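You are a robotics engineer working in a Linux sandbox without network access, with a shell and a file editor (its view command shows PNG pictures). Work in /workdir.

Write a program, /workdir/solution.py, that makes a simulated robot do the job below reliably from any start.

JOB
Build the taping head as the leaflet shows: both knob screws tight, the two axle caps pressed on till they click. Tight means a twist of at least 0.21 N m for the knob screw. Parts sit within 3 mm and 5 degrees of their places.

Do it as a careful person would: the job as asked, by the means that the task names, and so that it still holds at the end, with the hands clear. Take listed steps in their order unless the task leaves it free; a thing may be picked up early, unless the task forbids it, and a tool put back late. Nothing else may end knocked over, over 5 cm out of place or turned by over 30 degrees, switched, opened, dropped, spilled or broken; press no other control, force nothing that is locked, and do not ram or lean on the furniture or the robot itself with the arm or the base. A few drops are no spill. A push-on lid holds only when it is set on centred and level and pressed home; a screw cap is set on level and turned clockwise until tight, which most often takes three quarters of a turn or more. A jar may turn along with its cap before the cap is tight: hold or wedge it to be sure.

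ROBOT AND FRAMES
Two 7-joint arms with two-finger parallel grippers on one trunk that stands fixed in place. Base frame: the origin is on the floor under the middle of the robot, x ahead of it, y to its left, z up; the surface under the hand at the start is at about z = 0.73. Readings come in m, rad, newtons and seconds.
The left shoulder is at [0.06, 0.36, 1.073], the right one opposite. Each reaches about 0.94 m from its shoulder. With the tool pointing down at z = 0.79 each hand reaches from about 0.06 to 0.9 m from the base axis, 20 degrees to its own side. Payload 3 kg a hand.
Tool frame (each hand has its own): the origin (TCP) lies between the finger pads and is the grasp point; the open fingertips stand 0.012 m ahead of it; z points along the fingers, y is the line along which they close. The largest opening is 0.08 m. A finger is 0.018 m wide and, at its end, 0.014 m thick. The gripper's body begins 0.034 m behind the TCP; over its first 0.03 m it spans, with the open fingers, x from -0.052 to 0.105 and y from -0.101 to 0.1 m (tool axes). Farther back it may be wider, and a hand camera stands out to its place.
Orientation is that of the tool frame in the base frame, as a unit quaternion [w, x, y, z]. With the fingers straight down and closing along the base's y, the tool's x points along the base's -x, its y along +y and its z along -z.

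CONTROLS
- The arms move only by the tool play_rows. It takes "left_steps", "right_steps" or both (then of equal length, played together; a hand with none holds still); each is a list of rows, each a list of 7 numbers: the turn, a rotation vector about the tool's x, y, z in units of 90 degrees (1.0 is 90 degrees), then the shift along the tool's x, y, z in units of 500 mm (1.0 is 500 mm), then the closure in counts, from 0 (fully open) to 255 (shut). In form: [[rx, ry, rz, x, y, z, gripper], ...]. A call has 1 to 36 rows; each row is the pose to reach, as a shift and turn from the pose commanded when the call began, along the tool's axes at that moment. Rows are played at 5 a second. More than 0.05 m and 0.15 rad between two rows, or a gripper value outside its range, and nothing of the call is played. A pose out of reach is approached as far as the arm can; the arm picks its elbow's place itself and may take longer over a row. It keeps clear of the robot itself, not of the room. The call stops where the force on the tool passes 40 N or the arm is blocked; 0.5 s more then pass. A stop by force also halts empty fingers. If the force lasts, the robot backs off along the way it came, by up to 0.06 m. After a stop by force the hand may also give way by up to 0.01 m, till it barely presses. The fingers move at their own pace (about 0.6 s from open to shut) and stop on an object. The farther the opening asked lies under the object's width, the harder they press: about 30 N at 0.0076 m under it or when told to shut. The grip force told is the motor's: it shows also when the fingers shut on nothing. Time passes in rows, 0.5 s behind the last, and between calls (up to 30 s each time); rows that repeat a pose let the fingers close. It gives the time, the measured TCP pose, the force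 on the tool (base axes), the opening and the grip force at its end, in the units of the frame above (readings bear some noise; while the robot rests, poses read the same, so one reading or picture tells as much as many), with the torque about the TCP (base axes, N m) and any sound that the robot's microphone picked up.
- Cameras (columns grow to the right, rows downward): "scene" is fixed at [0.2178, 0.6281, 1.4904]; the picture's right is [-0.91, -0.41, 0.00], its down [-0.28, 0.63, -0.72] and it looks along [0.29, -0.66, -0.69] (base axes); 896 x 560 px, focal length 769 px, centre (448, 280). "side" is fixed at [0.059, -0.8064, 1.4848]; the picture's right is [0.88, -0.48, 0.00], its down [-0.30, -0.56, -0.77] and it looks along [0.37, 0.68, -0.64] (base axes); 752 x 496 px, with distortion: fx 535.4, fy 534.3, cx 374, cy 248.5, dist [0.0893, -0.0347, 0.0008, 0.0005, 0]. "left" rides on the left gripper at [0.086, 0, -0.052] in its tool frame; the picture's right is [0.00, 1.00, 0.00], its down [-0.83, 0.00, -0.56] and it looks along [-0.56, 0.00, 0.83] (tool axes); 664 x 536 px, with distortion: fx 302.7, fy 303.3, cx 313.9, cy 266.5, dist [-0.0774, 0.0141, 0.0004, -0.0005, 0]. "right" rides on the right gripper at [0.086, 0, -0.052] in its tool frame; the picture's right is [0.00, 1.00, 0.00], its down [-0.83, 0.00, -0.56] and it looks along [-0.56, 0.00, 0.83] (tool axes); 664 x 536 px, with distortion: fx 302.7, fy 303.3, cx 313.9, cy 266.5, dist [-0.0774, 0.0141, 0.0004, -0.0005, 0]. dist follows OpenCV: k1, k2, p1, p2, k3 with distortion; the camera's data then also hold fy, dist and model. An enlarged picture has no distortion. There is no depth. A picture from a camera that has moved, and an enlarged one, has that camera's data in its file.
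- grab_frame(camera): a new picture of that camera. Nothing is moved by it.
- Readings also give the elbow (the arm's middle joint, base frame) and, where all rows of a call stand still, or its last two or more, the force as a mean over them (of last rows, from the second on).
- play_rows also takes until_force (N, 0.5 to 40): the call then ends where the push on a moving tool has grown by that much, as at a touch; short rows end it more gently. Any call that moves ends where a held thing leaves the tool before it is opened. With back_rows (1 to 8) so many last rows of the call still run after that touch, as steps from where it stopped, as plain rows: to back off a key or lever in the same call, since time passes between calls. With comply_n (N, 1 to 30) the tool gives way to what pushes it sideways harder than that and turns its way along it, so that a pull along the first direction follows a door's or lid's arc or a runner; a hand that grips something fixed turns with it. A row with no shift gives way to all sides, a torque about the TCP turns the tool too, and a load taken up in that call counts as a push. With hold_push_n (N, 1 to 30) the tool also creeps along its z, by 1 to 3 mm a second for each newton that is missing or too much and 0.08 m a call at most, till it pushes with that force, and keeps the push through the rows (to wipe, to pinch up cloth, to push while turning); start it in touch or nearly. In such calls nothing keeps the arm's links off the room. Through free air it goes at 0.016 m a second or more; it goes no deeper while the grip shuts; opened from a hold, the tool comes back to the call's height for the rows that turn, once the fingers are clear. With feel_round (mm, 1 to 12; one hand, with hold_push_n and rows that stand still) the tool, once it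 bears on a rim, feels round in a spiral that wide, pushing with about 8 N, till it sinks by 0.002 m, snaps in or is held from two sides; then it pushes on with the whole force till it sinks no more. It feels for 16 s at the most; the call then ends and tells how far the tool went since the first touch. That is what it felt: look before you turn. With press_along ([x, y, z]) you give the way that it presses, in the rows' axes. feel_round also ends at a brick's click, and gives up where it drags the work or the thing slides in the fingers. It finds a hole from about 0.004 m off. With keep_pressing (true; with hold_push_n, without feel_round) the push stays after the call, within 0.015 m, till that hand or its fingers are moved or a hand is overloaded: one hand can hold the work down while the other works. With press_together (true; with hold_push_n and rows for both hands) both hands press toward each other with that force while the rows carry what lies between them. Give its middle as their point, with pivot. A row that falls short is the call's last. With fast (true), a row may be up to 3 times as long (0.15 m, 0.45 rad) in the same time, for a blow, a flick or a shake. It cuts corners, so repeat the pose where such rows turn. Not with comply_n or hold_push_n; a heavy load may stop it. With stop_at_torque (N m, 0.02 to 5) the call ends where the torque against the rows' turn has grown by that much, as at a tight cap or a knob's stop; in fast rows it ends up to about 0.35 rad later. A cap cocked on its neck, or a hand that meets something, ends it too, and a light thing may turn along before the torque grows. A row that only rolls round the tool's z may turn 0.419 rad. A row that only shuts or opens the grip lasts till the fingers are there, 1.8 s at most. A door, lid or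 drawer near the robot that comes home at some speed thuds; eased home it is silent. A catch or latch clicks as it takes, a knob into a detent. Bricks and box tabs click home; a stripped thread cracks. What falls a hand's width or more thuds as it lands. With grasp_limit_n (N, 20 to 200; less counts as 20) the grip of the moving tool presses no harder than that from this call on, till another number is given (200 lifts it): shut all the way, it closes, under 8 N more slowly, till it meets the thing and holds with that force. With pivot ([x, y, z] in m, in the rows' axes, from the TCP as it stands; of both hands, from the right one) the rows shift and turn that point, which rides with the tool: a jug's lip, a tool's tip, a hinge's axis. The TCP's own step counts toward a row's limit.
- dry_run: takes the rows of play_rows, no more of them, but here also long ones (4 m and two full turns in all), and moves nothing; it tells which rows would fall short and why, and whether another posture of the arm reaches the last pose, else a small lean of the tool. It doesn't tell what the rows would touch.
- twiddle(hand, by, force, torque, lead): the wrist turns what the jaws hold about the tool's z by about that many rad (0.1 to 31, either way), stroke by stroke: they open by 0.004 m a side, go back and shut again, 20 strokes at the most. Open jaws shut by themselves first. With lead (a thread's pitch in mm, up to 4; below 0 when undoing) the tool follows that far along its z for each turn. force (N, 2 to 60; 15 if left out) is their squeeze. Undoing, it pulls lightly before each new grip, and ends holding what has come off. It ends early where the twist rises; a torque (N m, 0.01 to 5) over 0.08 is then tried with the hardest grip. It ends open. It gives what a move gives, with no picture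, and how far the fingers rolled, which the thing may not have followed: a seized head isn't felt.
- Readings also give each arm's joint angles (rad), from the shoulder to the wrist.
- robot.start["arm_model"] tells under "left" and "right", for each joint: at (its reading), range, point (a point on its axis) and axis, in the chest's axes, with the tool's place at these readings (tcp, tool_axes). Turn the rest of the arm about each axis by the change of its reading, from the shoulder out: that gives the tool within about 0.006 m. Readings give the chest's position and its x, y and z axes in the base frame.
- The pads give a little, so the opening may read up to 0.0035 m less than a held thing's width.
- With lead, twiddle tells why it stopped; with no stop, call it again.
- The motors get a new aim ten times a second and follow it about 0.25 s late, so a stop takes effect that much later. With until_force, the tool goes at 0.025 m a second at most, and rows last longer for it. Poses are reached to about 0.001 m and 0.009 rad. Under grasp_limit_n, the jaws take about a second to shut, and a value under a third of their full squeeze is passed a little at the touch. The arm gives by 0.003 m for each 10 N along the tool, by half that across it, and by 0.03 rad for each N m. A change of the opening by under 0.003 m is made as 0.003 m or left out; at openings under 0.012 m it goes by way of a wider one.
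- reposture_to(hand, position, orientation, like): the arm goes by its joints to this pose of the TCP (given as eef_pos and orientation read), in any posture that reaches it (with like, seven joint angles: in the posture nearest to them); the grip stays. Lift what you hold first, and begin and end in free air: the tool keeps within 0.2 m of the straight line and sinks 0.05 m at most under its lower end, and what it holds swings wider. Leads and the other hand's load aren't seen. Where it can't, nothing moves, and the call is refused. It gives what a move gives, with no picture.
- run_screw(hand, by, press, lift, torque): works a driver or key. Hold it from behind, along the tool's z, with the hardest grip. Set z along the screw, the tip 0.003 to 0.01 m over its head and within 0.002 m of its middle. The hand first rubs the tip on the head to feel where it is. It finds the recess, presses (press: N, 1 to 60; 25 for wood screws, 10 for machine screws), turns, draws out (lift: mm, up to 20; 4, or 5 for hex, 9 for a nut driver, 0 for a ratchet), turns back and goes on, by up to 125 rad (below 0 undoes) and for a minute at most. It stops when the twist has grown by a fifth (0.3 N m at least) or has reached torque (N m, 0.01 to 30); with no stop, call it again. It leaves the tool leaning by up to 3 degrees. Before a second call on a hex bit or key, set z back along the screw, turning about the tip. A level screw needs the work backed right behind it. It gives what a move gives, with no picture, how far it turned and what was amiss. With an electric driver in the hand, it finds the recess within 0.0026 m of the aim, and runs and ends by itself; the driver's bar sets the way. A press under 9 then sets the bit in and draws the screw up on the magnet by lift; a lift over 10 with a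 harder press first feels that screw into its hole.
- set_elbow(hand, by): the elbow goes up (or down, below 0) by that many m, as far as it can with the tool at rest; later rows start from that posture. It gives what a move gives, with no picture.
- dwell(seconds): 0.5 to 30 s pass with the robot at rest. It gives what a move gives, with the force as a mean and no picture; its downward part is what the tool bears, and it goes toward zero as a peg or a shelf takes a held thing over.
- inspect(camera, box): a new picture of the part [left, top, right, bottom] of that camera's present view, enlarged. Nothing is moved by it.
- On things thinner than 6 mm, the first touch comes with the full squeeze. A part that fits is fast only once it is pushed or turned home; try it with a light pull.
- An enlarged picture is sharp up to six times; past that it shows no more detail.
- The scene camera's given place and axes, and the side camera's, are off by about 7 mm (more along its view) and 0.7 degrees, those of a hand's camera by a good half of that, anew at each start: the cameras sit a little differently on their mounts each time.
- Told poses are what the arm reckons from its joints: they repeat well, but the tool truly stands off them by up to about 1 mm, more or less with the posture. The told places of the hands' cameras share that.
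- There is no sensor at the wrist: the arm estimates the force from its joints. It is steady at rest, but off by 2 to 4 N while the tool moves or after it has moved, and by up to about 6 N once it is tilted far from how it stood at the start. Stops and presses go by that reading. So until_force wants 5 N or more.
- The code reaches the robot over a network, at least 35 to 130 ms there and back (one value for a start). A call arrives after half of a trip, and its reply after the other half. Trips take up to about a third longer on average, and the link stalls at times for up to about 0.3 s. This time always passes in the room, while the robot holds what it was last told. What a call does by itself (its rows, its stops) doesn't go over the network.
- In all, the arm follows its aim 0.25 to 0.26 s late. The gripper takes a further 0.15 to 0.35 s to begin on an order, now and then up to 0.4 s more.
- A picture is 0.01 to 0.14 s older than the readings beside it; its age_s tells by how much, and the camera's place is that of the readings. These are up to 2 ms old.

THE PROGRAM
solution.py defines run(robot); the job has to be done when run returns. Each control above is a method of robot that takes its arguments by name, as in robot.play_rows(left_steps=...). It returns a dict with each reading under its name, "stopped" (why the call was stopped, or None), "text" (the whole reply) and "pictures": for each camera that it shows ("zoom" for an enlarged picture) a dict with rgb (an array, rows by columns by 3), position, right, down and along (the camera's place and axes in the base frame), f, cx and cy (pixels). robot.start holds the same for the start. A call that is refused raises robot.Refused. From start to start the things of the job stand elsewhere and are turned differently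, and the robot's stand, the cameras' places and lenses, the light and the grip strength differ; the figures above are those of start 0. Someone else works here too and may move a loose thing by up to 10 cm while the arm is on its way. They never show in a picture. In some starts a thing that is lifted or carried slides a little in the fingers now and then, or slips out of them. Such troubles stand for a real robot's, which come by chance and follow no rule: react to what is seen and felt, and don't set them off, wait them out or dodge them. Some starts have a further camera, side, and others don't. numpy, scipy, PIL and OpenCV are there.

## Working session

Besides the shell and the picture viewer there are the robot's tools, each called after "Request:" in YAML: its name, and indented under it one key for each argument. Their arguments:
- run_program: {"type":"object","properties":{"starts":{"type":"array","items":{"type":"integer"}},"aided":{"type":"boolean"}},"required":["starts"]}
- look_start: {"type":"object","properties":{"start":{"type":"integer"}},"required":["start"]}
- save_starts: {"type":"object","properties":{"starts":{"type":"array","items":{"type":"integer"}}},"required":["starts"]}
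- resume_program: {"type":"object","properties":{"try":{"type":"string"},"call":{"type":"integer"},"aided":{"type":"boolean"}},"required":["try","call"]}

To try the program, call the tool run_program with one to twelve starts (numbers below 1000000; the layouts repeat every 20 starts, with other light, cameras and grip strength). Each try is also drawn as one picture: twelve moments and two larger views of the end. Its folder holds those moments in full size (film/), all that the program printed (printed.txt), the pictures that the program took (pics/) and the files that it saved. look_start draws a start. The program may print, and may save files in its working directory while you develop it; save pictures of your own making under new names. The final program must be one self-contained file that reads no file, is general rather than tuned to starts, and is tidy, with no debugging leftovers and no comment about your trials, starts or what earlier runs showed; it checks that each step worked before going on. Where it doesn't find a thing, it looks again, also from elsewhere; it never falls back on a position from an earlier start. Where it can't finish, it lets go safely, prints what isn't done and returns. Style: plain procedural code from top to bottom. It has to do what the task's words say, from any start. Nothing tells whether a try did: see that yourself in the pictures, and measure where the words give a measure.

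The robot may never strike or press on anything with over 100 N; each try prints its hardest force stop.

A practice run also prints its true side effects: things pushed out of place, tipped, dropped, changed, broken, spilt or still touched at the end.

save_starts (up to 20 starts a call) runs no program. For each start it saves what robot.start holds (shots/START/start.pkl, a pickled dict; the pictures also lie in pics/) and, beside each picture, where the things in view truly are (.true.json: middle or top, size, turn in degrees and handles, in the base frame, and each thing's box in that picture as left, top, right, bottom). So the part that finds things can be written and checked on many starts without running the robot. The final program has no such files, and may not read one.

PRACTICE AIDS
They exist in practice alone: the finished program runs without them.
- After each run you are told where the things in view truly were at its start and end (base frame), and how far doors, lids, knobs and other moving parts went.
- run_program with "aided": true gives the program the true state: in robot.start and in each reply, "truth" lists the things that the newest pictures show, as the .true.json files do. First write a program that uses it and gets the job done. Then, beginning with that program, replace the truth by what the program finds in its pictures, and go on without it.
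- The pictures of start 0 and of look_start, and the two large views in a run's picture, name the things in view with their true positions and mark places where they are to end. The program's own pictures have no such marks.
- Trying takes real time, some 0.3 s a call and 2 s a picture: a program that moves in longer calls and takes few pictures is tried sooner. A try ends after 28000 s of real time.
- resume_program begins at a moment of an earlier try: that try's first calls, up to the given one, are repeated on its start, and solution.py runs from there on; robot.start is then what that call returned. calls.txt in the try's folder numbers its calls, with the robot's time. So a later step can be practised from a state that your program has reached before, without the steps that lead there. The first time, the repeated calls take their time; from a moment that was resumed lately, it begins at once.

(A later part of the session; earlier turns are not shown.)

```bash
cd /workdir; sed -n 520,1000p solution.py
```

```text
LEANING_PLATE = [leaning_plate(tilt, spin) for tilts, spins in (((12, 24), (0, 180)), ((16, 32, 48), (90, -90)))
                 for tilt in tilts for spin in spins]


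def colour_map(view, colour):
    """How much each pixel has the colour, judged against the table's grey."""
    if "hsv" not in view:
        pixels = view["image"][:340:4, ::4].reshape(-1, 3)
        order = np.argsort(pixels.sum(1))
        grey = np.median(pixels[order[len(order) // 2:len(order) * 4 // 5]], axis=0)
        view["hsv"] = cv2.split(cv2.cvtColor(view["image"] / np.maximum(grey, 1), cv2.COLOR_RGB2HSV))
    hue, saturation, value = view["hsv"]
    vivid = np.clip((saturation - 0.25) / 0.2, 0, 1)
    if colour == "black":
        return np.clip((0.72 - value) / 0.27, 0, 1) * (1 - vivid)
    if colour == "dark":
        return np.clip(1.2 - value, 0, 1) * (1 - 0.5 * vivid)
    if colour == "light":
        return np.clip((value - 0.8) / 0.4, 0, 1) * (1 - vivid)
    if colour == "print":
        lines = cv2.morphologyEx(value, cv2.MORPH_BLACKHAT, np.ones((7, 7), np.uint8)) > 0.06
        return np.minimum(3 * cv2.blur(lines.astype(np.float32), (9, 9)), 1) * (1 - vivid)
    centre, width = HUES[colour]
    return vivid * np.exp(-(((hue - centre + 180) % 360 - 180) / width) ** 4)


def plan_view(views, colour, height, area, others):
    """Map of a colour on a level plane, as the mean over the views that see each cell."""
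    size = tuple(int(n) for n in (area[1] - area[0]) / CELL)
    x, y = np.meshgrid(*(np.linspace(a, b, n // 3) for a, b, n in zip(*area, size)))
    grid = np.c_[x.ravel(), y.ravel(), np.full(x.size, height)]
    plane = np.array([[CELL, 0, area[0, 0]], [0, CELL, area[0, 1]], [0, 0, height], [0, 0, 1]])
    total = weights = np.zeros(size[::-1], np.float32)
    for view in views:
        seen = ~covered(grid, view, others) / norm(grid - camera(view)[:3, 3]) ** 2
        weight = cv2.resize(seen.reshape(x.shape).astype(np.float32), size)
        warp = view["K"] @ inv(camera(view))[:3] @ plane
        total = total + weight * cv2.warpPerspective(colour_map(view, colour), warp, size,
                                                     flags=cv2.INTER_LINEAR | cv2.WARP_INVERSE_MAP)
        weights = weights + weight
    return total / np.maximum(weights, 3)


def disc(radius):
    return cv2.getStructuringElement(cv2.MORPH_ELLIPSE, (2 * radius + 1,) * 2)


def template(outline, yaw):
    """Weights that reward a colour inside an outline and punish it just outside."""
    corners = (outline * MM @ turn("z", yaw).T)[:, :2] / CELL
    rim = int(np.clip(np.abs(corners).max() / 8, 3, 12))
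    half = int(np.abs(corners).max()) + rim + 2
    inside = cv2.fillConvexPoly(np.zeros((2 * half + 1,) * 2, np.uint8), np.int32((corners + half) * 16), 1, shift=4)
    around = cv2.dilate(inside, disc(rim)) - inside
    return np.float32(inside / inside.sum() - around / around.sum())


def guesses(kind, rest, views, level, area, others, count):
    """The places where the patch of a resting thing shows best: its match, and poses to try."""
    tilt, spin, colour, outline, ways = rest
    centre = outline.mean(0)
    radii = norm(outline - centre)
    plan = plan_view(views, colour, level + centre[2] * MM, area, others)
    if colour == "dark":
        plan = cv2.morphologyEx(plan, cv2.MORPH_TOPHAT, disc(int(radii.max() * MM / CELL) + 3))
    yaws = np.arange(0, np.pi, min(15 * DEG, 6 / radii.max())) if np.ptp(radii) > 0.1 else [0.0]
    best, which = np.zeros_like(plan), np.zeros(plan.shape, int)
    for k, yaw in enumerate(yaws):
        match = cv2.filter2D(plan, -1, template(outline - centre, yaw), borderType=cv2.BORDER_CONSTANT)
        best, which = np.maximum(best, match), np.where(match > best, k, which)
    for _ in range(count):
        _, match, _, cell = cv2.minMaxLoc(best)
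        if match < (0.35 if colour in HUES else 0.2):
            return
        turns = yaws[which[cell[::-1]]] + np.arange(ways) * 2 * np.pi / ways
        patch = area[0] + CELL * np.array(cell)
        yield match, [resting(kind, tilt, patch - (turn("z", a) @ centre)[:2] * MM, a, spin, level) for a in turns]
        cv2.circle(best, cell, int(radii.max() * MM / CELL) + 4, 0, -1)


def best_views(views, point, count=4):
    """The views that show a point from nearest by."""
    seeing = [v for v in views if not covered(point[None], v, [])[0]]
    return sorted(seeing, key=lambda v: norm(camera(v)[:3, 3] - point))[:count]


def is_loose(thing):
    """Whether what seems to be a thing is neither behind the easel nor a part that has been fitted already."""
    for easel in things("easel"):
        _, across, out = carry(inv(easel["T"]), middle(thing))
        if out < 0 and abs(across) < 0.206:
            return False
    for built in things("head"):
        core = carry(inv(built["T"]), 0.6 * skin_of(thing) + 0.4 * middle(thing))
        fitted = MODELS["head"]["planes"][len(MODELS["frame"]["planes"]):]
        if sum((core @ planes[:, :3].T < planes[:, 3]).all(1).mean() for planes in fitted) > 0.3:
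            return False
    return True


def floors(others, area):
    """Where a thing may have come to rest, as level and area: the table, and the flat tops of other things."""
    tops = {"block": [BLOCK_TOP], "plate": [5], "head": [PLATE_TOP] if is_covered() else [DECK, POST_TOP, PIN_TOP]}
    found = [(TABLE_Z, area)]
    for thing in others:
        points = skin_of(thing)[:, :2]
        if (points.max(0) > area[0]).all() and (points.min(0) < area[1]).all():
            bounds = np.array([points.min(0) - 0.03, points.max(0) + 0.03])
            found += [(TABLE_Z + top * MM, bounds) for top in tops.get(thing["kind"], ())]
    return found


def block_holes():
    """The poses of a screw in the free holes of the block."""
    stands = [block["T"] @ pose(np.array([*hole, BLOCK_TOP - SHANK]) * MM)
              for block in things("block") for hole in BLOCK_HOLES]
    return [T for T in stands if all(norm(screw["T"][:3, 3] - T[:3, 3]) > 0.01 for screw in things("screw"))]


def find(kind, views, others, area=TABLE_AREA, fallen=False):
    """What the views show that may be a thing of this kind, the clearest first.

    A fallen thing may rest in any way, on something else too, or lean.
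    """
    rests, places, patches = RESTS[kind][:1], [(TABLE_Z, area)], []
    manners = [((8, 8, 0.15, 0.1, 0.1, 20), 6, 0)]
    if kind == "head":
        rests = [RESTS[kind][is_covered()]]
    elif fallen:
        rests, places = RESTS[kind], floors(others, area)
        patches = [(0.8, [T]) for T in block_holes() if kind == "screw"]
        manners.append(((10, 10, 10, 20, 20, 20), 10, 0.2))
        for rest in LEANING_PLATE if kind == "plate" else []:
            patches += guesses(kind, rest, views, TABLE_Z, area, others, 8)
    for rest, (level, area) in itertools.product(rests, places):
        patches += guesses(kind, rest, views, level, area, others, 12 if level == TABLE_Z else 2)
    found = []
    for (match, starts), (freedom, reach, handicap) in itertools.product(patches, manners):
        near = best_views(views, carry(starts[0], MODELS[kind]["middle"]))
        T, share = clearest(fit(kind, start, near, freedom, reach, others) for start in starts)
        found.append({"kind": kind, "T": T, "share": share, "score": share + match - handicap})
    found = [thing for thing in found if thing["share"] > 0.3 and thing["score"] > 0.7 and is_loose(thing)]
    return sorted(found, key=lambda thing: -thing["score"])


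def find_easel(views):
    """The leaflet's board: the place where there is print on it and none just beside it."""
    rim = [((x, side * 206), (0, side)) for x in range(-130, 60, 20) for side in (-1, 1)]
    rim += [((-146, y), (-1, 0)) for y in range(-190, 191, 20)]
    gaps = (-45, -22, -2, 14, 30, 50)
    points = np.array([(x + gap * dx, y + gap * dy, 0) for gap in gaps for (x, y), (dx, dy) in rim]) * MM
    signs = np.repeat([1, -1], 3 * len(rim))
    maps = [colour_map(view, "print") for view in views]
    best = np.array([0.75, 0.0, 0.0])
    for spans, count in (((0.3, 0.4, 0.5), (31, 33, 11)), ((0.025, 0.03, 0.12), (11, 13, 9))):
        xs, ys, yaws = (np.linspace(b - s, b + s, n) for b, s, n in zip(best, spans, count))
        shifts = np.array([(x, y, 0) for x in xs for y in ys])
        boards = np.concatenate([carry(resting("easel", -60, (0, 0), yaw), points) + shifts[:, None] for yaw in yaws])
        score = 0
        for view, printed in zip(views, maps):
            seen = cv2.remap(printed, project(view, boards).astype(np.float32), None, cv2.INTER_LINEAR)
            score = score + seen @ signs
        turned, shifted = divmod(score.argmax(), len(shifts))
        best = np.r_[shifts[shifted, :2], yaws[turned]]
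    T, share = fit("easel", resting("easel", -60, best[:2], best[2]), views, (8, 8, 1, 0.1, 0.1, 3), 10)
    return [{"kind": "easel", "T": T}] if share > 0.3 else []


def calibrate(hand, frame, views):
    """Finds how the camera sits on the hand from several views of the frame. Gives the misfit."""
    marks = np.array([(*p, z) for p in PINS + POSTS for z in (DECK, PIN_TOP)]) * MM
    fits = max(([fit("frame", frame["T"] @ pose(rotation=turn("z", flip)), [view], (10, 10, 10, 3, 3, 3), 12)
                 for view in views] for flip in (0, np.pi)), key=lambda found: sum(share for _, share in found))
    seen = [(view, project(view, carry(T, marks))) for view, (T, share) in zip(views, fits) if share > 0.65]
    if len(seen) < 4:
        return np.inf
    start = clearest(fits)[0]

    def misfit(x):
        ARMS[hand]["mount"], frame["T"] = CAMERA_ON_TOOL @ twist(x[:6]), start @ twist(x[6:])
        points = carry(frame["T"], marks)
        errors = [(project(view, points) - uv) * norm(points - camera(view)[:3, 3])[:, None] / view["K"][0, 0]
                  for view, uv in seen]
        level = [2 * (frame["T"][2, 3] - TABLE_Z), *(0.6 * frame["T"][:2, 2])]
        return np.r_[np.ravel(errors), level, 0.15 * x[:3], 0.06 * x[3:6]] / MM

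    errors = misfit(least_squares(misfit, np.zeros(12), x_scale=MM).x)
    return np.sqrt(np.mean(errors[:-9] ** 2)) * MM


# ------------------------------------------------------------------ motion

SHOULDER = {"left": np.array([0.06, 0.36, 1.073]), "right": np.array([0.06, -0.36, 1.073])}
SIDE = {"left": 1, "right": -1}
OTHER = {"left": "right", "right": "left"}
PARKED = {hand: pose([0.34, SIDE[hand] * 0.66, 1.04], pointing(0)) for hand in HANDS}
FULL_OPENING = 0.08
CLEAR_Z = TABLE_Z + 0.13
CORNERS = np.array(list(itertools.product((0, 1), repeat=3)))


def read_arms(reply):
    for hand, arm in ARMS.items():
        w, x, y, z = reply[hand + "_orientation"]
        arm["told"] = pose(reply[hand + "_eef_pos"], Rotation.from_quat([x, y, z, w]).as_matrix())
        arm["tool"] = arm["told"] @ arm["trim"]
        arm["opening"] = reply[hand + "_finger_gap"]
    SOUNDS.extend(re.findall(r"heard: (.*)", reply.get("text", "")))
    follow()
    return reply


def set_up(robot):
    for state in (ARMS, THINGS, SOUNDS, MISSES):
        state.clear()
    MODELS["head"] = MODELS["frame"]
    for hand in HANDS:
        picture = robot.start["pictures"][hand]
        ARMS[hand] = {"closure": 0, "mount": CAMERA_ON_TOOL, "held": None, "trim": np.eye(4),
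                      "K": intrinsics(picture), "dist": np.asarray(picture.get("dist", np.zeros(5)), float),
                      "size": np.array(picture["rgb"].shape[1::-1])}
    read_arms(robot.start)


def mid_yaw(hand, position):
    """Yaw of the tool at which the wrist stands in the middle of its range."""
    return heading(position - SHOULDER[hand]) - SIDE[hand] * 45 * DEG


def yaw_of(hand, T):
    """The tool's yaw, counted the way that the wrist can turn."""
    centre = mid_yaw(hand, T[..., :3, 3])
    return centre + wrap(heading(T[..., :2, 1]) - np.pi / 2 - centre)


def wrist(hand, T):
    """Where the forearm ends with the tool at T: behind the tool, and off its axis toward the shoulder."""
    axis = T[..., :3, 2]
    out = T[..., :3, 3] - 0.207 * axis - SHOULDER[hand]
    return SHOULDER[hand] + out - 0.088 * unit(out - (out * axis).sum(-1, keepdims=True) * axis)


def forearm_room(hand, T):
    """How far the wrist and the forearm stay from the easel, the only thing that is tall enough to meet them."""
    end, room = wrist(hand, T), np.inf
    for easel, (back, girth) in itertools.product(things("easel"), ((0, 0.14), (0.15, 0.08))):
        point = carry(inv(easel["T"]), end + back * unit(SHOULDER[hand] - end))
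        room = np.minimum(room, norm(np.maximum(np.abs(point) - [0.147, 0.206, 0.012], 0)) - girth)
    return room


def boxes_round(opening, kind, grip):
    """The boxes that enclose a hand and a thing in it."""
    load = carry(inv(grip), MODELS[kind]["skin"])
    return np.concatenate([hand_boxes(opening), [[load.min(0), load.max(0)]]])


def boxes_of(hand):
    """The boxes that enclose the hand as it is, with what it holds."""
    arm = ARMS[hand]
    return boxes_round(arm["opening"], arm["held"]["kind"], arm["grip"]) if arm["held"] else hand_boxes(arm["opening"])


def lowest(T, boxes):
    corners = (boxes[:, :1] + CORNERS * (boxes[:, 1:] - boxes[:, :1])).reshape(-1, 3)
    return (T[..., 2, :3] @ corners.T).min(-1) + T[..., 2, 3]


def aloft(T, boxes, level=CLEAR_Z):
    """The pose over T at which all the boxes are above the level."""
    return raised(T, max(0, level - lowest(T, boxes)))


def obstacles(some):
    """Points on these things; the easel, which is less well known, is made larger."""
    points = [np.zeros((0, 3))]
    for thing in some:
        if thing["kind"] == "easel":
            points.append(carry(thing["T"], MODELS["easel"]["skin"] * [1.06, 1.08, 1] + [0, 0, 0.015]))
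        else:
            points.append(skin_of(thing))
    return np.vstack(points)


def clearance(T, boxes, points, enough=0.02):
    """Distance between boxes in the frame T and the nearest of the points."""
    local = carry(inv(T), points)
    local = local[((local > boxes.min((0, 1)) - enough) & (local < boxes.max((0, 1)) + enough)).all(1)]
    outside = np.maximum(np.maximum(boxes[:, :1] - local, local - boxes[:, 1:]), 0)
    return norm(outside).min(initial=enough)


def between(A, B, step=0.03, angle=0.11):
    """Poses along the straight way from A to B, without A."""
    x = untwist(inv(A) @ B)
    n = int(max(norm(x[:3]) / step, norm(x[3:]) / angle)) + 1
    return [A @ twist(x * (i + 1) / n) for i in range(n)]


def swing(hand, A, B):
    """Poses from A to B that turn the wrist within its range and keep off the shoulder."""
    yaws = yaw_of(hand, A), yaw_of(hand, B)
    plain = [pose(rotation=turn("z", -yaw) @ T[:3, :3]) for yaw, T in zip(yaws, (A, B))]
    nod = untwist(inv(plain[0]) @ plain[1])
    radii = [norm((T[:3, 3] - SHOULDER[hand])[:2]) for T in (A, B)]
    n = int(max(norm(B[:3, 3] - A[:3, 3]) / 0.035, np.hypot(yaws[1] - yaws[0], norm(nod)) / 0.105)) + 1
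    poses = []
    for t in np.arange(1, n + 1) / n:
        position = (1 - t) * A[:3, 3] + t * B[:3, 3]
        out = (position - SHOULDER[hand])[:2]
        least = min(0.38, (1 - t) * radii[0] + t * radii[1])
        position[:2] += unit(out) * max(0, least - norm(out))
        poses.append(pose(position, turn("z", (1 - t) * yaws[0] + t * yaws[1])) @ plain[0] @ twist(t * nod))
    return poses


def rows_for(hand, poses):
    """Rows for these poses; a turn runs on past the half circle."""
    back, rows, last = inv(ARMS[hand]["tool"]), [], np.zeros(3)
    for T in poses:
        x = untwist(back @ T)
        last = min(x[3:], x[3:] - 2 * np.pi * unit(x[3:]), key=lambda turned: norm(turned - last))
        rows.append([*map(float, last / (np.pi / 2)), *map(float, x[:3] / 0.5), ARMS[hand]["closure"]])
    return rows


def in_reach(robot, hand, stops):
    """Whether the arm can follow a way through these poses."""
    poses = []
    for A, B in zip([ARMS[hand]["tool"]] + stops, stops):
        poses += swing(hand, A, B)[::-6][::-1]
    try:
        return "every row is in reach" in robot.dry_run(**{hand + "_steps": rows_for(hand, poses)})["text"]
    except robot.Refused:
        return False


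def off_by(hand, T):
    """How far the tool is from a pose; a radian counts as 0.15 m."""
    x = untwist(inv(T) @ ARMS[hand]["tool"])
    return max(norm(x[:3]), 0.15 * norm(x[3:]))


def fell_short(reply):
    return "out of reach" in reply["text"]


def play(robot, hand, poses, rest=0, **options):
    """Moves the hand through the poses, until it is stopped or falls short. Gives the last reply."""
    calls, first = [[]], ARMS[hand]["tool"]
    for T in [T for A, B in zip([first] + poses, poses) for T in between(A, B, 0.045)]:
        if len(calls[-1]) == 32 or norm(untwist(inv(first) @ T)[3:]) > 2.4:
            first = calls[-1][-1]
            calls.append([])
        calls[-1].append(T)
    calls[-1] += [calls[-1][-1]] * rest
    for call in calls:
        reply = read_arms(robot.play_rows(**{hand + "_steps": rows_for(hand, call)}, **options))
        if reply["stopped"] or off_by(hand, call[-1]) > 0.007:
            break
    if fell_short(reply) and off_by(hand, poses[-1]) > 0.003:
        MISSES.append((hand, poses[-1]))
    return reply


def move(robot, hand, T, rest=0):
    """A short, straight move through free air."""
    return play(robot, hand, between(ARMS[hand]["tool"], T, 0.02), rest)


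def feel(robot, hand, T, force=10, rest=0):
    """A slow, straight move that ends at a touch."""
    return play(robot, hand, between(ARMS[hand]["tool"], T, 0.003, 0.03), rest, until_force=force)


def set_jaws(robot, hand, opening, **options):
    ARMS[hand]["closure"] = int(round(255 * (1 - np.clip(opening / FULL_OPENING, 0, 1))))
    return play(robot, hand, [ARMS[hand]["tool"]], **options)


def travel(robot, hand, target):
    """Takes the hand up, over everything, and down to the target. Tells whether it got there."""
    start, boxes = ARMS[hand]["tool"], boxes_of(hand)
    points = obstacles(without(ARMS[hand]["held"]))
    for level in CLEAR_Z + np.arange(0, 0.25, 0.04):
        up, over = aloft(start, boxes, level), aloft(target, boxes, level)
        way = swing(hand, up, over)
        if all(clearance(T, boxes, points) > 0.012 and forearm_room(hand, T) > 0 for T in way[:-1]):
            break
    if not in_reach(robot, hand, [up, over, target]):
        MISSES.append((hand, target))
        return False
    climb = between(start, up) + [up] if up[2, 3] > start[2, 3] else []
    sink = [over] + between(over, target) if over[2, 3] > target[2, 3] else []
    if play(robot, hand, climb + way + sink, rest=3)["stopped"] and off_by(hand, target) > 0.007:
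        MISSES.append((hand, target))
        move(robot, hand, raised(ARMS[hand]["tool"], 0.03))
    return off_by(hand, target) < 0.007


def is_parked(hand):
    return off_by(hand, PARKED[hand]) < 0.03


def park(robot, hand):
    if not is_parked(hand) and not travel(robot, hand, PARKED[hand]):
        move(robot, hand, aloft(ARMS[hand]["tool"], boxes_of(hand), CLEAR_Z + 0.14))
        read_arms(robot.reposture_to(hand=hand, position=PARKED[hand][:3, 3].tolist(), orientation=[0, 0, 1, 0]))


def make_room(robot, hand):
    """Takes the other hand out of this one's way."""
    park(robot, OTHER[hand])


# ---------------------------------------------------------------- planning

# How each kind is held: the point that the pads' ends close on, and the height
# on it that the fingertips have to stay above.
HOLDS = {"guide": ((0, 0, 51), 0), "wiper": ((0, 0, 51), 0), "press": ((0, 0, 44), 0), "sleeve": ((0, 0, 53), 0),
         "chute": ((0, 1.5, 51), 0), "plate": ((0, -2, 15), 8), "lower bush": ((0, 0, 12), 6.5),
         "upper bush": ((0, 0, 16), 10.5), "screw": ((0, 0, 27), 16), "cap": ((0, 0, 8), 2.5)}
JAW_PLAY = 0.012
ROUND = set(HOLDS) - {"chute", "plate"}
# The tilts, and heights over the table, at which a fallen thing may be let go to settle nearer to upright.
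TIPPED = {"cap": [(25, 0), (105, 0), (105, 8)], "screw": [(65.5, 0), (100, 0), (100, 8)],
          "lower bush": [(50, 0), (50, 6), (118.5, 0), (125, 8)], "upper bush": [(100, 12)]}
SPINS = np.array([pose(rotation=turn("z", a * DEG)) for a in range(0, 360, 10)])


def opening_for(kind, grip):
    """How far the jaws open to pass round a thing."""
    points = carry(inv(grip), MODELS[kind]["skin"])
    in_the_way = (np.abs(points[:, 0]) < 0.011) & (points[:, 2] < 0.0115)
    return 2 * np.abs(points[in_the_way, 1]).max() + JAW_PLAY


def grips_for(kind, T, askew=False):
    """Tool poses, in a thing's frame, by which it can be taken as it stands or lies."""
    point, floor = HOLDS[kind]
    depths, rocked = [0.006], np.eye(3)
    if upright(T) or kind == "plate":
        T, yaw, level = np.eye(4), 0.0, floor * MM
        sides = {"chute": (0, 90, 180, 270), "plate": (0, 180)}.get(kind, (0,))
        turns = list(itertools.product(sides, (0, 10, -10, 20, -20, 30, -30, 45, -45)))
        depths += [0.015] * (point[2] > 40)
    else:
        inverted = lean(T) < 20 * DEG
        yaw = heading(T[:3, 1]) - np.pi / 2 if inverted else heading(T[:3, 2])
        level = max(TABLE_Z, carry(T, MODELS[kind]["skin"])[:, 2].min()) + 2 * MM
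        turns = list(itertools.product((0, 180), (-45, -35, -25, -15, 0, 15, 25, 35, 45)))
        if askew and not inverted:
            turns += itertools.product([a for a in range(0, 360, 15) if a % 180], (0, -20, 20, 40))
        if kind == "chute" and not inverted:
            rocked = Rotation.from_rotvec(-wrap(4 * heading(T[2])) / 4 * T[:3, 2]).as_matrix()
        elif kind == "cap" and not inverted:
            point = (0, 0, 11)
        elif kind == "lower bush":
            point = (0, 0, 3)
        elif kind == "upper bush" and inverted:
            point, level = (0, 0, 6), level + 4.5 * MM
    tools = [pose(carry(T, np.array(point) * MM), rocked @ pointing(yaw + a * DEG, tilt * DEG)) @ pose([0, 0, -depth])
             for a, tilt in turns for depth in depths if not tilt or depth == depths[0]]
    grips = [inv(T) @ aloft(tool, hand_boxes(FULL_OPENING)[[0, 3]], level) for tool in tools]
    return [grip for grip in grips if opening_for(kind, grip) < FULL_OPENING]


def room_cost(tool, boxes, points):
    """What it costs to have the hand here: nothing in the clear, endless where it would touch."""
    points = points[norm(points[:, :2] - carry(tool, [0, 0, -0.14])[:2]) < 0.13 + 0.15 * np.sin(lean(tool))]
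    room = min(clearance(raised(tool, 0.004), boxes[:6], points), clearance(tool, boxes[6:], points))
    return 0.012 / room - 0.6 if room > 0.003 else np.inf


def arm_cost(hand, tools):
    """What each of these tool poses costs the arm: little when easy, endless when it is out of the question."""
    roll = np.abs(yaw_of(hand, tools) - mid_yaw(hand, tools[:, :3, 3]))
    strain = np.maximum(0, (roll / DEG - 90) / 60)
    lifted = tools.copy()
```

```bash
cd /workdir; sed -n 1000,1420p solution.py
```

```text
    lifted = tools.copy()
    lifted[:, 2, 3] = np.maximum(tools[:, 2, 3], CLEAR_Z + 0.03)
    for span in (norm(wrist(hand, T) - SHOULDER[hand]) for T in (tools, lifted)):
        folded = np.interp(span, (0.11, 0.2, 0.24, 0.3), (1.11, 1.0, 0.35, 0))
        strain = np.max([strain, folded, (span - 0.62) / 0.085], axis=0)
    strain = np.maximum(strain, 1.1 - forearm_room(hand, tools) / 0.025)
    crowding = np.maximum(0, 0.38 - norm(tools[:, :2, 3] - SHOULDER[OTHER[hand]][:2])) / 0.06
    misses = np.zeros(len(tools))
    for T in (T for whose, T in MISSES if whose == hand):
        apart = [norm(tools[:, :2, 3] - T[:2, 3]) / 0.03, norm(tools[:, :3, 2] - T[:3, 2]) / 0.2,
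                 norm(tools[:, :3, 1] - T[:3, 1]) / 0.7]
        misses += np.exp(-np.square(apart).sum(0))
    cost = 2 * strain ** 2 + crowding ** 2 + 0.1 * roll + (lean(tools) / (30 * DEG)) ** 2 + 3 * misses
    return np.where((strain < 1.1) & (misses < 1.7), cost, np.inf)


def rated(kind, poses, grip, points):
    """For each hand, the poses of a thing at which this grip keeps off the points, the cheapest first."""
    poses = np.array(poses)
    if kind in ROUND and lean(poses[0]) < 20 * DEG:
        poses = (poses[:, None] @ SPINS).reshape(-1, 4, 4)
    boxes, tools = hand_boxes(opening_for(kind, grip)), poses @ grip
    shallow = norm(grip[:3, 3] - np.array(HOLDS[kind][0]) * MM) > 0.014
    by_the_ends = abs(grip[2, 1]) if kind in ROUND else abs(grip[0, 1]) * upright(poses[0])
    flaw = 0.7 * shallow + 6 * by_the_ends
    costs = np.array([arm_cost(hand, tools) + flaw for hand in HANDS])
    costs[:, (tools[:, 2, 2] > -np.cos(67 * DEG)) | (lowest(tools, boxes[:6]) < TABLE_Z + MM)
          | (lowest(tools, boxes[6:]) < TABLE_Z + 0.006)] = np.inf
    for i in np.nonzero(costs.min(0) < np.inf)[0]:
        costs[:, i] += room_cost(tools[i], boxes, points)
    return {hand: [(cost[i], poses[i]) for i in np.argsort(cost) if cost[i] < np.inf]
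            for hand, cost in zip(HANDS, costs)}


def options(kind, starts, goals, others, straight=False):
    """Ways to take a thing from a start to a goal, as (hand, grip, rated starts, rated goals)."""
    ways, points = [], obstacles(others)
    for grip in grips_for(kind, starts[0], askew=abs(tilt_of(goals[0]) - tilt_of(starts[0])) < 10):
        if straight and lean(grip) > DEG:
            continue
        if len(starts) > len(goals) and not any(rated(kind, goals, grip, points).values()):
            continue
        takes = rated(kind, starts, grip, points)
        if any(takes.values()):
            puts = rated(kind, goals, grip, points)
            ways += [(hand, grip, takes[hand], puts[hand]) for hand in HANDS if takes[hand] and puts[hand]]
    return ways


def unlike(choices):
    """The choices that differ clearly from the first."""
    first = choices[0][1]
    return [(cost, T) for cost, T in choices
            if norm(T[:3, 3] - first[:3, 3]) > 0.02 or norm(untwist(inv(first) @ T)[3:]) > 25 * DEG]


def visit(kind, T, grip):
    """The tool's way down to a thing at T and up again with it."""
    over = aloft(T @ grip, boxes_round(opening_for(kind, grip), kind, grip))
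    return [over, T @ grip, over]


def aspects(thing):
    """A thing's pose, and the other way to read it if it lies and both its ends are alike."""
    T, height = thing["T"], MODELS[thing["kind"]]["height"]
    flip = pose(height * UP, turn("x" if thing["kind"] in ROUND else "y", np.pi))
    return [T] if upright(T) or height < 0.05 else [T, T @ flip]


def choose(robot, candidates, goals, straight=False):
    """The easiest way within reach to take one of the things to a goal: thing, hand and tool pose."""
    ways = [(thing, *way) for thing in candidates if goals for T in aspects(thing)
            for way in options(thing["kind"], [T], goals, without(thing), straight)]
    for _ in range(60):
        ways = [way for way in ways if way[3] and way[4]]
        if not ways:
            break
        ways.sort(key=lambda w: w[3][0][0] + w[4][0][0] + 0.3 * is_parked(w[1]))
        thing, hand, grip, takes, puts = ways[0]
        make_room(robot, hand)
        fetch, bring = (visit(thing["kind"], choices[0][1], grip) for choices in (takes, puts))
        if not in_reach(robot, hand, fetch):
            takes[:] = unlike(takes)
        elif not in_reach(robot, hand, fetch + bring):
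            puts[:] = unlike(puts)
        else:
            thing["T"] = takes[0][1]
            return thing, hand, thing["T"] @ grip
    return None


def as_it_rests(thing):
    """The tilt, of those at which its kind rests on the table, that is nearest to the thing's own."""
    return min((rest[0] for rest in RESTS[thing["kind"]]), key=lambda tilt: abs(tilt - tilt_of(thing["T"])))


def free_spots():
    """Roomy spots on the table, some for each hand and some for both."""
    grid = np.array(list(itertools.product(*(np.arange(a, b, 0.02) for a, b in TABLE["area"].T))))
    room = cKDTree(obstacles(THINGS)[::3, :2]).query(grid)[0]
    grid, room = grid[room > 0.045], room[room > 0.045]
    awkward = [np.maximum(0, np.abs(norm(grid - SHOULDER[hand][:2]) - 0.52) - 0.08) for hand in HANDS]
    spots = []
    for effort in (*awkward, np.maximum(*awkward)):
        wanted = len(spots) + 3
        for spot in grid[np.argsort(effort - np.minimum(room, 0.2))]:
            if len(spots) < wanted and all(norm(spot - other) > 0.08 for other in spots):
                spots.append(spot)
    return spots


def free_places(thing, tilt):
    """Poses in which a thing may be put down on the table with this tilt."""
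    kind = thing["kind"]
    spin = -heading(-thing["T"][2]) / DEG if kind == "chute" and tilt else 0
    yaws = [0] if kind in ROUND and abs(tilt - 90) > 70 else range(0, 360, 30)
    bounds = np.array([[MODELS[kind]["skin"].min(0), MODELS[kind]["skin"].max(0)]])
    points = obstacles(without(thing))
    poses = [resting(kind, tilt, spot, yaw * DEG, spin) for spot in free_spots() for yaw in yaws]
    return [T for T in poses if clearance(T, bounds, points) > 0.015]


def stopovers(thing, tilt, goals):
    """Free places from which a thing is easily taken on to a goal."""
    places = free_places(thing, tilt)
    ways = options(thing["kind"], places, goals, without(thing)) if places and goals else []
    if not ways:
        return []
    totals, poses = map(np.array, zip(*((cost + puts[0][0], T) for _, _, takes, puts in ways for cost, T in takes)))
    alike = slice(2 if thing["kind"] in ROUND else 0, 4)
    easy = poses[totals < totals.min() + 1.5][:, :, alike]
    return [place for place in places if np.abs(easy - place[:, alike]).max((1, 2)).min() < 1e-6]


def stages(thing, goals):
    """Places that bring a part nearer to its goal, the best first, each with the thing that they lie on."""
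    kind, tilt = thing["kind"], as_it_rests(thing)
    stands = block_holes() if kind == "screw" else stopovers(thing, 0, goals)
    yield stands, things("block")[0] if kind == "screw" else None
    if upright(thing["T"]):
        return
    yield stopovers(thing, tilt, stands), None
    for lesser, height in TIPPED.get(kind, ()):
        if lesser < tilt - 10:
            tipped = [raised(T, height * MM) for T in free_places(thing, lesser)]
            yield tipped, None
            yield stopovers(thing, tilt, tipped[::2]), None


def is_on_frame(thing):
    return (np.abs(carry(inv(head()["T"]), middle(thing))[:2]) < [0.125, 0.075]).all()


def next_move(robot, kind, seat):
    """What to do next to get a part of this kind on its seat.

    That is the move itself where it can be made. Else the part is stood up or
    taken to a better place first, or freed from the head or from a neighbour.
    Gives thing, hand, tool pose, the goals and the thing that they lie on.
    """
    goals = [head()["T"] @ seat]
    parts = sorted(things(kind), key=lambda thing: tilt_of(thing["T"]))
    plan = choose(robot, [thing for thing in parts if kind != "screw" or upright(thing["T"])], goals, kind == "screw")
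    if plan:
        return *plan, goals, head()
    for thing in parts:
        for places, host in stages(thing, goals):
            plan = choose(robot, [thing], places)
            if plan:
                return *plan, places, host
    strays = [thing for thing in parts if is_on_frame(thing)]
    if strays and tip_frame(robot):
        look_for(robot, strays)
        return next_move(robot, kind, seat)
    for thing in parts:
        for blocker in blockers(thing):
            places = free_places(blocker, as_it_rests(blocker))
            places = [T for T in places if norm(T[:2, 3] - thing["T"][:2, 3]) > 0.14]
            plan = choose(robot, [blocker], places)
            if plan:
                return *plan, places, None
    if any(shift_head(robot, thing) for thing in parts):
        return next_move(robot, kind, seat)
    raise Trouble(f"no way was found to take the {NAMES[kind]} to its place")


def cost_to_take(thing, points):
    takes = (rated(thing["kind"], [thing["T"]], grip, points) for grip in grips_for(thing["kind"], thing["T"], True))
    return min((choices[0][0] for by_hand in takes for choices in by_hand.values() if choices), default=np.inf)


def blockers(thing):
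    """The loose neighbours of a thing, first those without which it could be taken."""
    def distance(neighbour):
        return norm(skin_of(neighbour)[:, :2] - middle(thing)[:2]).min()

    near = [other for other in without(thing) if other["kind"] in HOLDS and distance(other) < 0.11
            and not (other["kind"] == "screw" and upright(other["T"]))]
    return sorted(near, key=lambda other: (cost_to_take(thing, obstacles(without(thing, other))), distance(other)))


# --------------------------------------------------------------- searching

KIT = {"block": 1, "plate": 1, "press": 1, "wiper": 1, "chute": 1, "sleeve": 2, "guide": 3,
       "upper bush": 1, "lower bush": 1, "screw": 2, "cap": 2}
LOOKOUTS = [(0.44, 0.40), (0.66, 0.38), (0.66, 0.12), (0.42, 0.10)]
LOOKOUT_Z = TABLE_Z + 0.295
SURVEY_YAWS = (0, -50 * DEG, 40 * DEG)


def measure_thing(view, thing, reach=4):
    """Measures a thing that stands or lies about where it was. Tells whether it is there."""
    kind, others = thing["kind"], without(thing)
    fair, good = (0.55, 0.7) if kind in ("head", "block") else (0.7, 0.82)
    rocking = 4 if lean(thing["T"]) > 2 * DEG else 0.1
    freedom = (5, 5, 2, 0.2, 0.2, 3) if kind == "head" else (5, 5, 0.5, rocking, rocking, 8)
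    T, share = fit(kind, thing["T"], [view], freedom, reach, others)
    if share < good:
        starts = [pose([x, y, 0]) @ thing["T"] for x, y in itertools.product((0, -0.005, 0.005), repeat=2)]
        beside, better = clearest(fit(kind, start, [view], freedom, 3, others) for start in starts)
        if better >= good:
            T, share = beside, better
    if share >= fair:
        thing["T"] = T
    return share >= fair


def is_there(robot, hand, thing, reach=4):
    return measure_thing(look(robot, hand, skin_of(thing)), thing, reach)


def measure_grip(robot, hand):
    """Sees whether the held thing has slid or turned in the fingers, and by how much."""
    arm = ARMS[hand]
    thing = arm["held"]
    kind, T, axes = thing["kind"], thing["T"], arm["tool"][:3, :3]
    views = [look(robot, hand, skin_of(thing))]
    T, share = fit(kind, T, views, (0.3, 0.3, 0.3, 0.2, 0.2, 0.2), 1, (), axes)
    if share < 0.9:
        starts = [raised(T, -drop) for drop in (0, 0.005, 0.01, 0.015)]
        for freedom in ((1, 0.3, 4, 0.3, 0.5, 0.3), (3, 0.5, 4, 1, 8, 1)):
            moved, better = clearest(fit(kind, start, views, freedom, 3, (), axes) for start in starts)
            if better > max(0.6, share + 0.08):
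                T, share = moved, better
    if share > 0.6:
        arm["grip"] = inv(T) @ arm["tool"]
        follow()


def shows(view, thing):
    """Whether most of a thing ought to be seen in a view."""
    return covered(skin_of(thing), view, without(thing)).mean() < 0.4


def gone(views, spot, least):
    """The things round a spot that should show in the views and have less support; nudged ones are noted anew."""
    lost = []
    for thing in without(*things("easel"), *things("block")):
        if thing.get("sure") or norm(skin_of(thing)[:, :2] - spot[:2]).min() > 0.22:
            continue
        seeing = [view for view in views if shows(view, thing)]
        if not seeing:
            continue
        T, share = fit(thing["kind"], thing["T"], seeing, (3, 3, 0.5, 0.1, 0.1, 3), 3, without(thing))
        if share < least:
            lost.append(thing)
        elif share > 0.65 and norm((T - thing["T"])[:3, 3]) > 0.003:
            thing["T"] = T
    return lost


def survey(robot, yaw):
    """Pictures of the whole table from both hands."""
    views = []
    for hand in HANDS:
        make_room(robot, hand)
        for x, y in LOOKOUTS:
            lookout = pose([x, SIDE[hand] * y - 0.04, 1.0], pointing(SIDE[hand] * yaw, 15 * DEG))
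            if travel(robot, hand, aloft(lookout, boxes_of(hand), LOOKOUT_Z)):
                views.append(look(robot, hand))
    return views


def free_hand(point):
    """The empty hand that is best placed to look at a point."""
    empty = [hand for hand in HANDS if not ARMS[hand]["held"]]
    return min(empty, key=lambda hand: norm(point - SHOULDER[hand]) + 0.15 * is_parked(hand))


def views_round(robot, hand, point, turns, points=None):
    """Pictures from over a point, with the hand turned and tilted in these ways."""
    make_room(robot, hand)
    out = (point - SHOULDER[hand])[:2]
    over = np.r_[SHOULDER[hand][:2] + unit(out) * np.clip(norm(out), 0.33, 0.68), TABLE_Z + 0.25]
    boxes, solids = boxes_of(hand), obstacles(things("easel"))
    for yaw, tilt in turns:
        T = pose(over, pointing(mid_yaw(hand, over) + SIDE[hand] * yaw * DEG, tilt * DEG))
        if clearance(T, boxes, solids) < 0.02:
            T = aloft(T, boxes, LOOKOUT_Z)
        if travel(robot, hand, T):
            yield look(robot, hand, points)


def confirmed(robot, candidates, count, certain):
    """Up to so many of the candidates; those that score less than certain are looked at closely first."""
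    chosen, doubts = [], 0
    for thing in candidates:
        if len(chosen) == count or doubts == count + 5:
            break
        if any(norm(middle(thing) - middle(other)) < 0.015 for other in without(*things("head")) + chosen):
            continue
        if thing["score"] < certain:
            doubts += 1
            spot = middle(thing)
            views = views_round(robot, free_hand(spot), spot, [(0, 0), (90, 0)], skin_of(thing))
            if not any(measure_thing(view, thing, 5) for view in views):
                continue
        chosen.append(thing)
    return chosen


def trace(robot, thing, views, area):
    """Finds a lost thing in the views; where it does not show, they are added to from all over the table."""
    for yaw in (*SURVEY_YAWS, None):
        for found in confirmed(robot, find(thing["kind"], views, THINGS, area, True) if views else [], 1, np.inf):
            thing.update(sure=norm(middle(found) - middle(thing)) < 0.005, T=found["T"])
            return
        if yaw and thing["kind"] != "plate" and tip_frame(robot):
            views.clear()
        if yaw is not None:
            views += survey(robot, yaw)
            area = TABLE_AREA
    raise Trouble(f"the {NAMES[thing['kind']]} was not found again")


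def look_for(robot, lost):
    """Finds things again, and any that they have knocked rather than only hidden."""
    spot = middle(lost[0])
    THINGS[:] = without(*lost)
    views = list(views_round(robot, free_hand(spot), spot, [(100, 5), (0, 5), (-100, 5)]))
    knocked = gone(views, spot, 0.5)
    THINGS[:] = without(*knocked)
    for k, thing in sorted(enumerate(lost + knocked), key=lambda entry: entry[1]["kind"] != "head"):
        if k < len(lost) or any(shows(view, thing) for view in views):
            trace(robot, thing, views, spot[:2] + [[-0.24], [0.24]] if len(views) <= 3 else TABLE_AREA)
        THINGS.append(thing)


def set_cameras(robot):
    """Calibrates both hand cameras on the bare frame."""
    turns = [(130, 0), (65, -12), (0, 15), (-60, 0), (-120, 0)]
    for hand in reversed(HANDS):
        for _ in range(3):
            views = list(views_round(robot, hand, middle(head()), turns, skin_of(head())))
            if calibrate(hand, head(), views) < 0.5 * MM:
                break
            ARMS[hand]["mount"] = CAMERA_ON_TOOL
            look_for(robot, [head()])
        else:
            raise Trouble("the cameras could not be calibrated")


def missing():
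    return [kind for kind, count in {"head": 1, "easel": 1, **KIT}.items() if len(things(kind)) < count]


def take_stock(robot):
    """Finds the frame, the easel and all the parts."""
    views = []
    for yaw in SURVEY_YAWS:
        views += survey(robot, yaw)
        if not things("easel"):
            THINGS.extend(find_easel(views))
        if not things("head"):
            THINGS.extend(find("head", views, THINGS)[:1])
            if not things("head"):
                continue
            set_cameras(robot)
        for kind, count in KIT.items():
            if len(things(kind)) < count:
                candidates = find(kind, views, THINGS, fallen=yaw != 0)
                THINGS.extend(confirmed(robot, candidates, count - len(things(kind)), 1.15))
        if not missing():
            easel = skin_of(things("easel")[0])
            near, far, centre = obstacles(THINGS)[:, 0].min() + 0.03, easel[:, 0].min(), easel[:, 1].mean()
            TABLE["area"] = np.array([[near, centre - 0.54], [far + 0.02, centre + 0.54]])
            return
    raise Trouble(f"the {NAMES[missing()[0]]} was not found")


# ---------------------------------------------------------------- handling

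def rise(robot, hand):
    """Lifts the hand straight up; an arm too folded or too stretched for that takes it up at a slant."""
    start = ARMS[hand]["tool"]
    top = aloft(start, boxes_of(hand))
    if fell_short(play(robot, hand, between(start, top, 0.012), rest=3)) and off_by(hand, top) > 0.01:
        out = (start[:3, 3] - SHOULDER[hand]) * [1, 1, 0]
        move(robot, hand, pose(0.05 * np.sign(0.5 - norm(out)) * unit(out)) @ top, rest=3)


def let_go(robot, hand):
    """Opens the jaws and lifts the hand clear."""
    arm = ARMS[hand]
    opening = arm["opening"]
    if arm["held"]:
        opening = max(opening, opening_for(arm["held"]["kind"], arm["grip"]))
    arm["held"] = None
    set_jaws(robot, hand, opening)
    rise(robot, hand)


def holds(hand):
    """Whether the thing that was taken still keeps the jaws apart."""
    arm = ARMS[hand]
    return bool(arm["held"]) and arm["opening"] > 0.005


def grasp(robot, hand, thing, grip):
    """Lowers the open jaws round a thing and shuts them. Tells whether they hold it."""
    arm = ARMS[hand]
```

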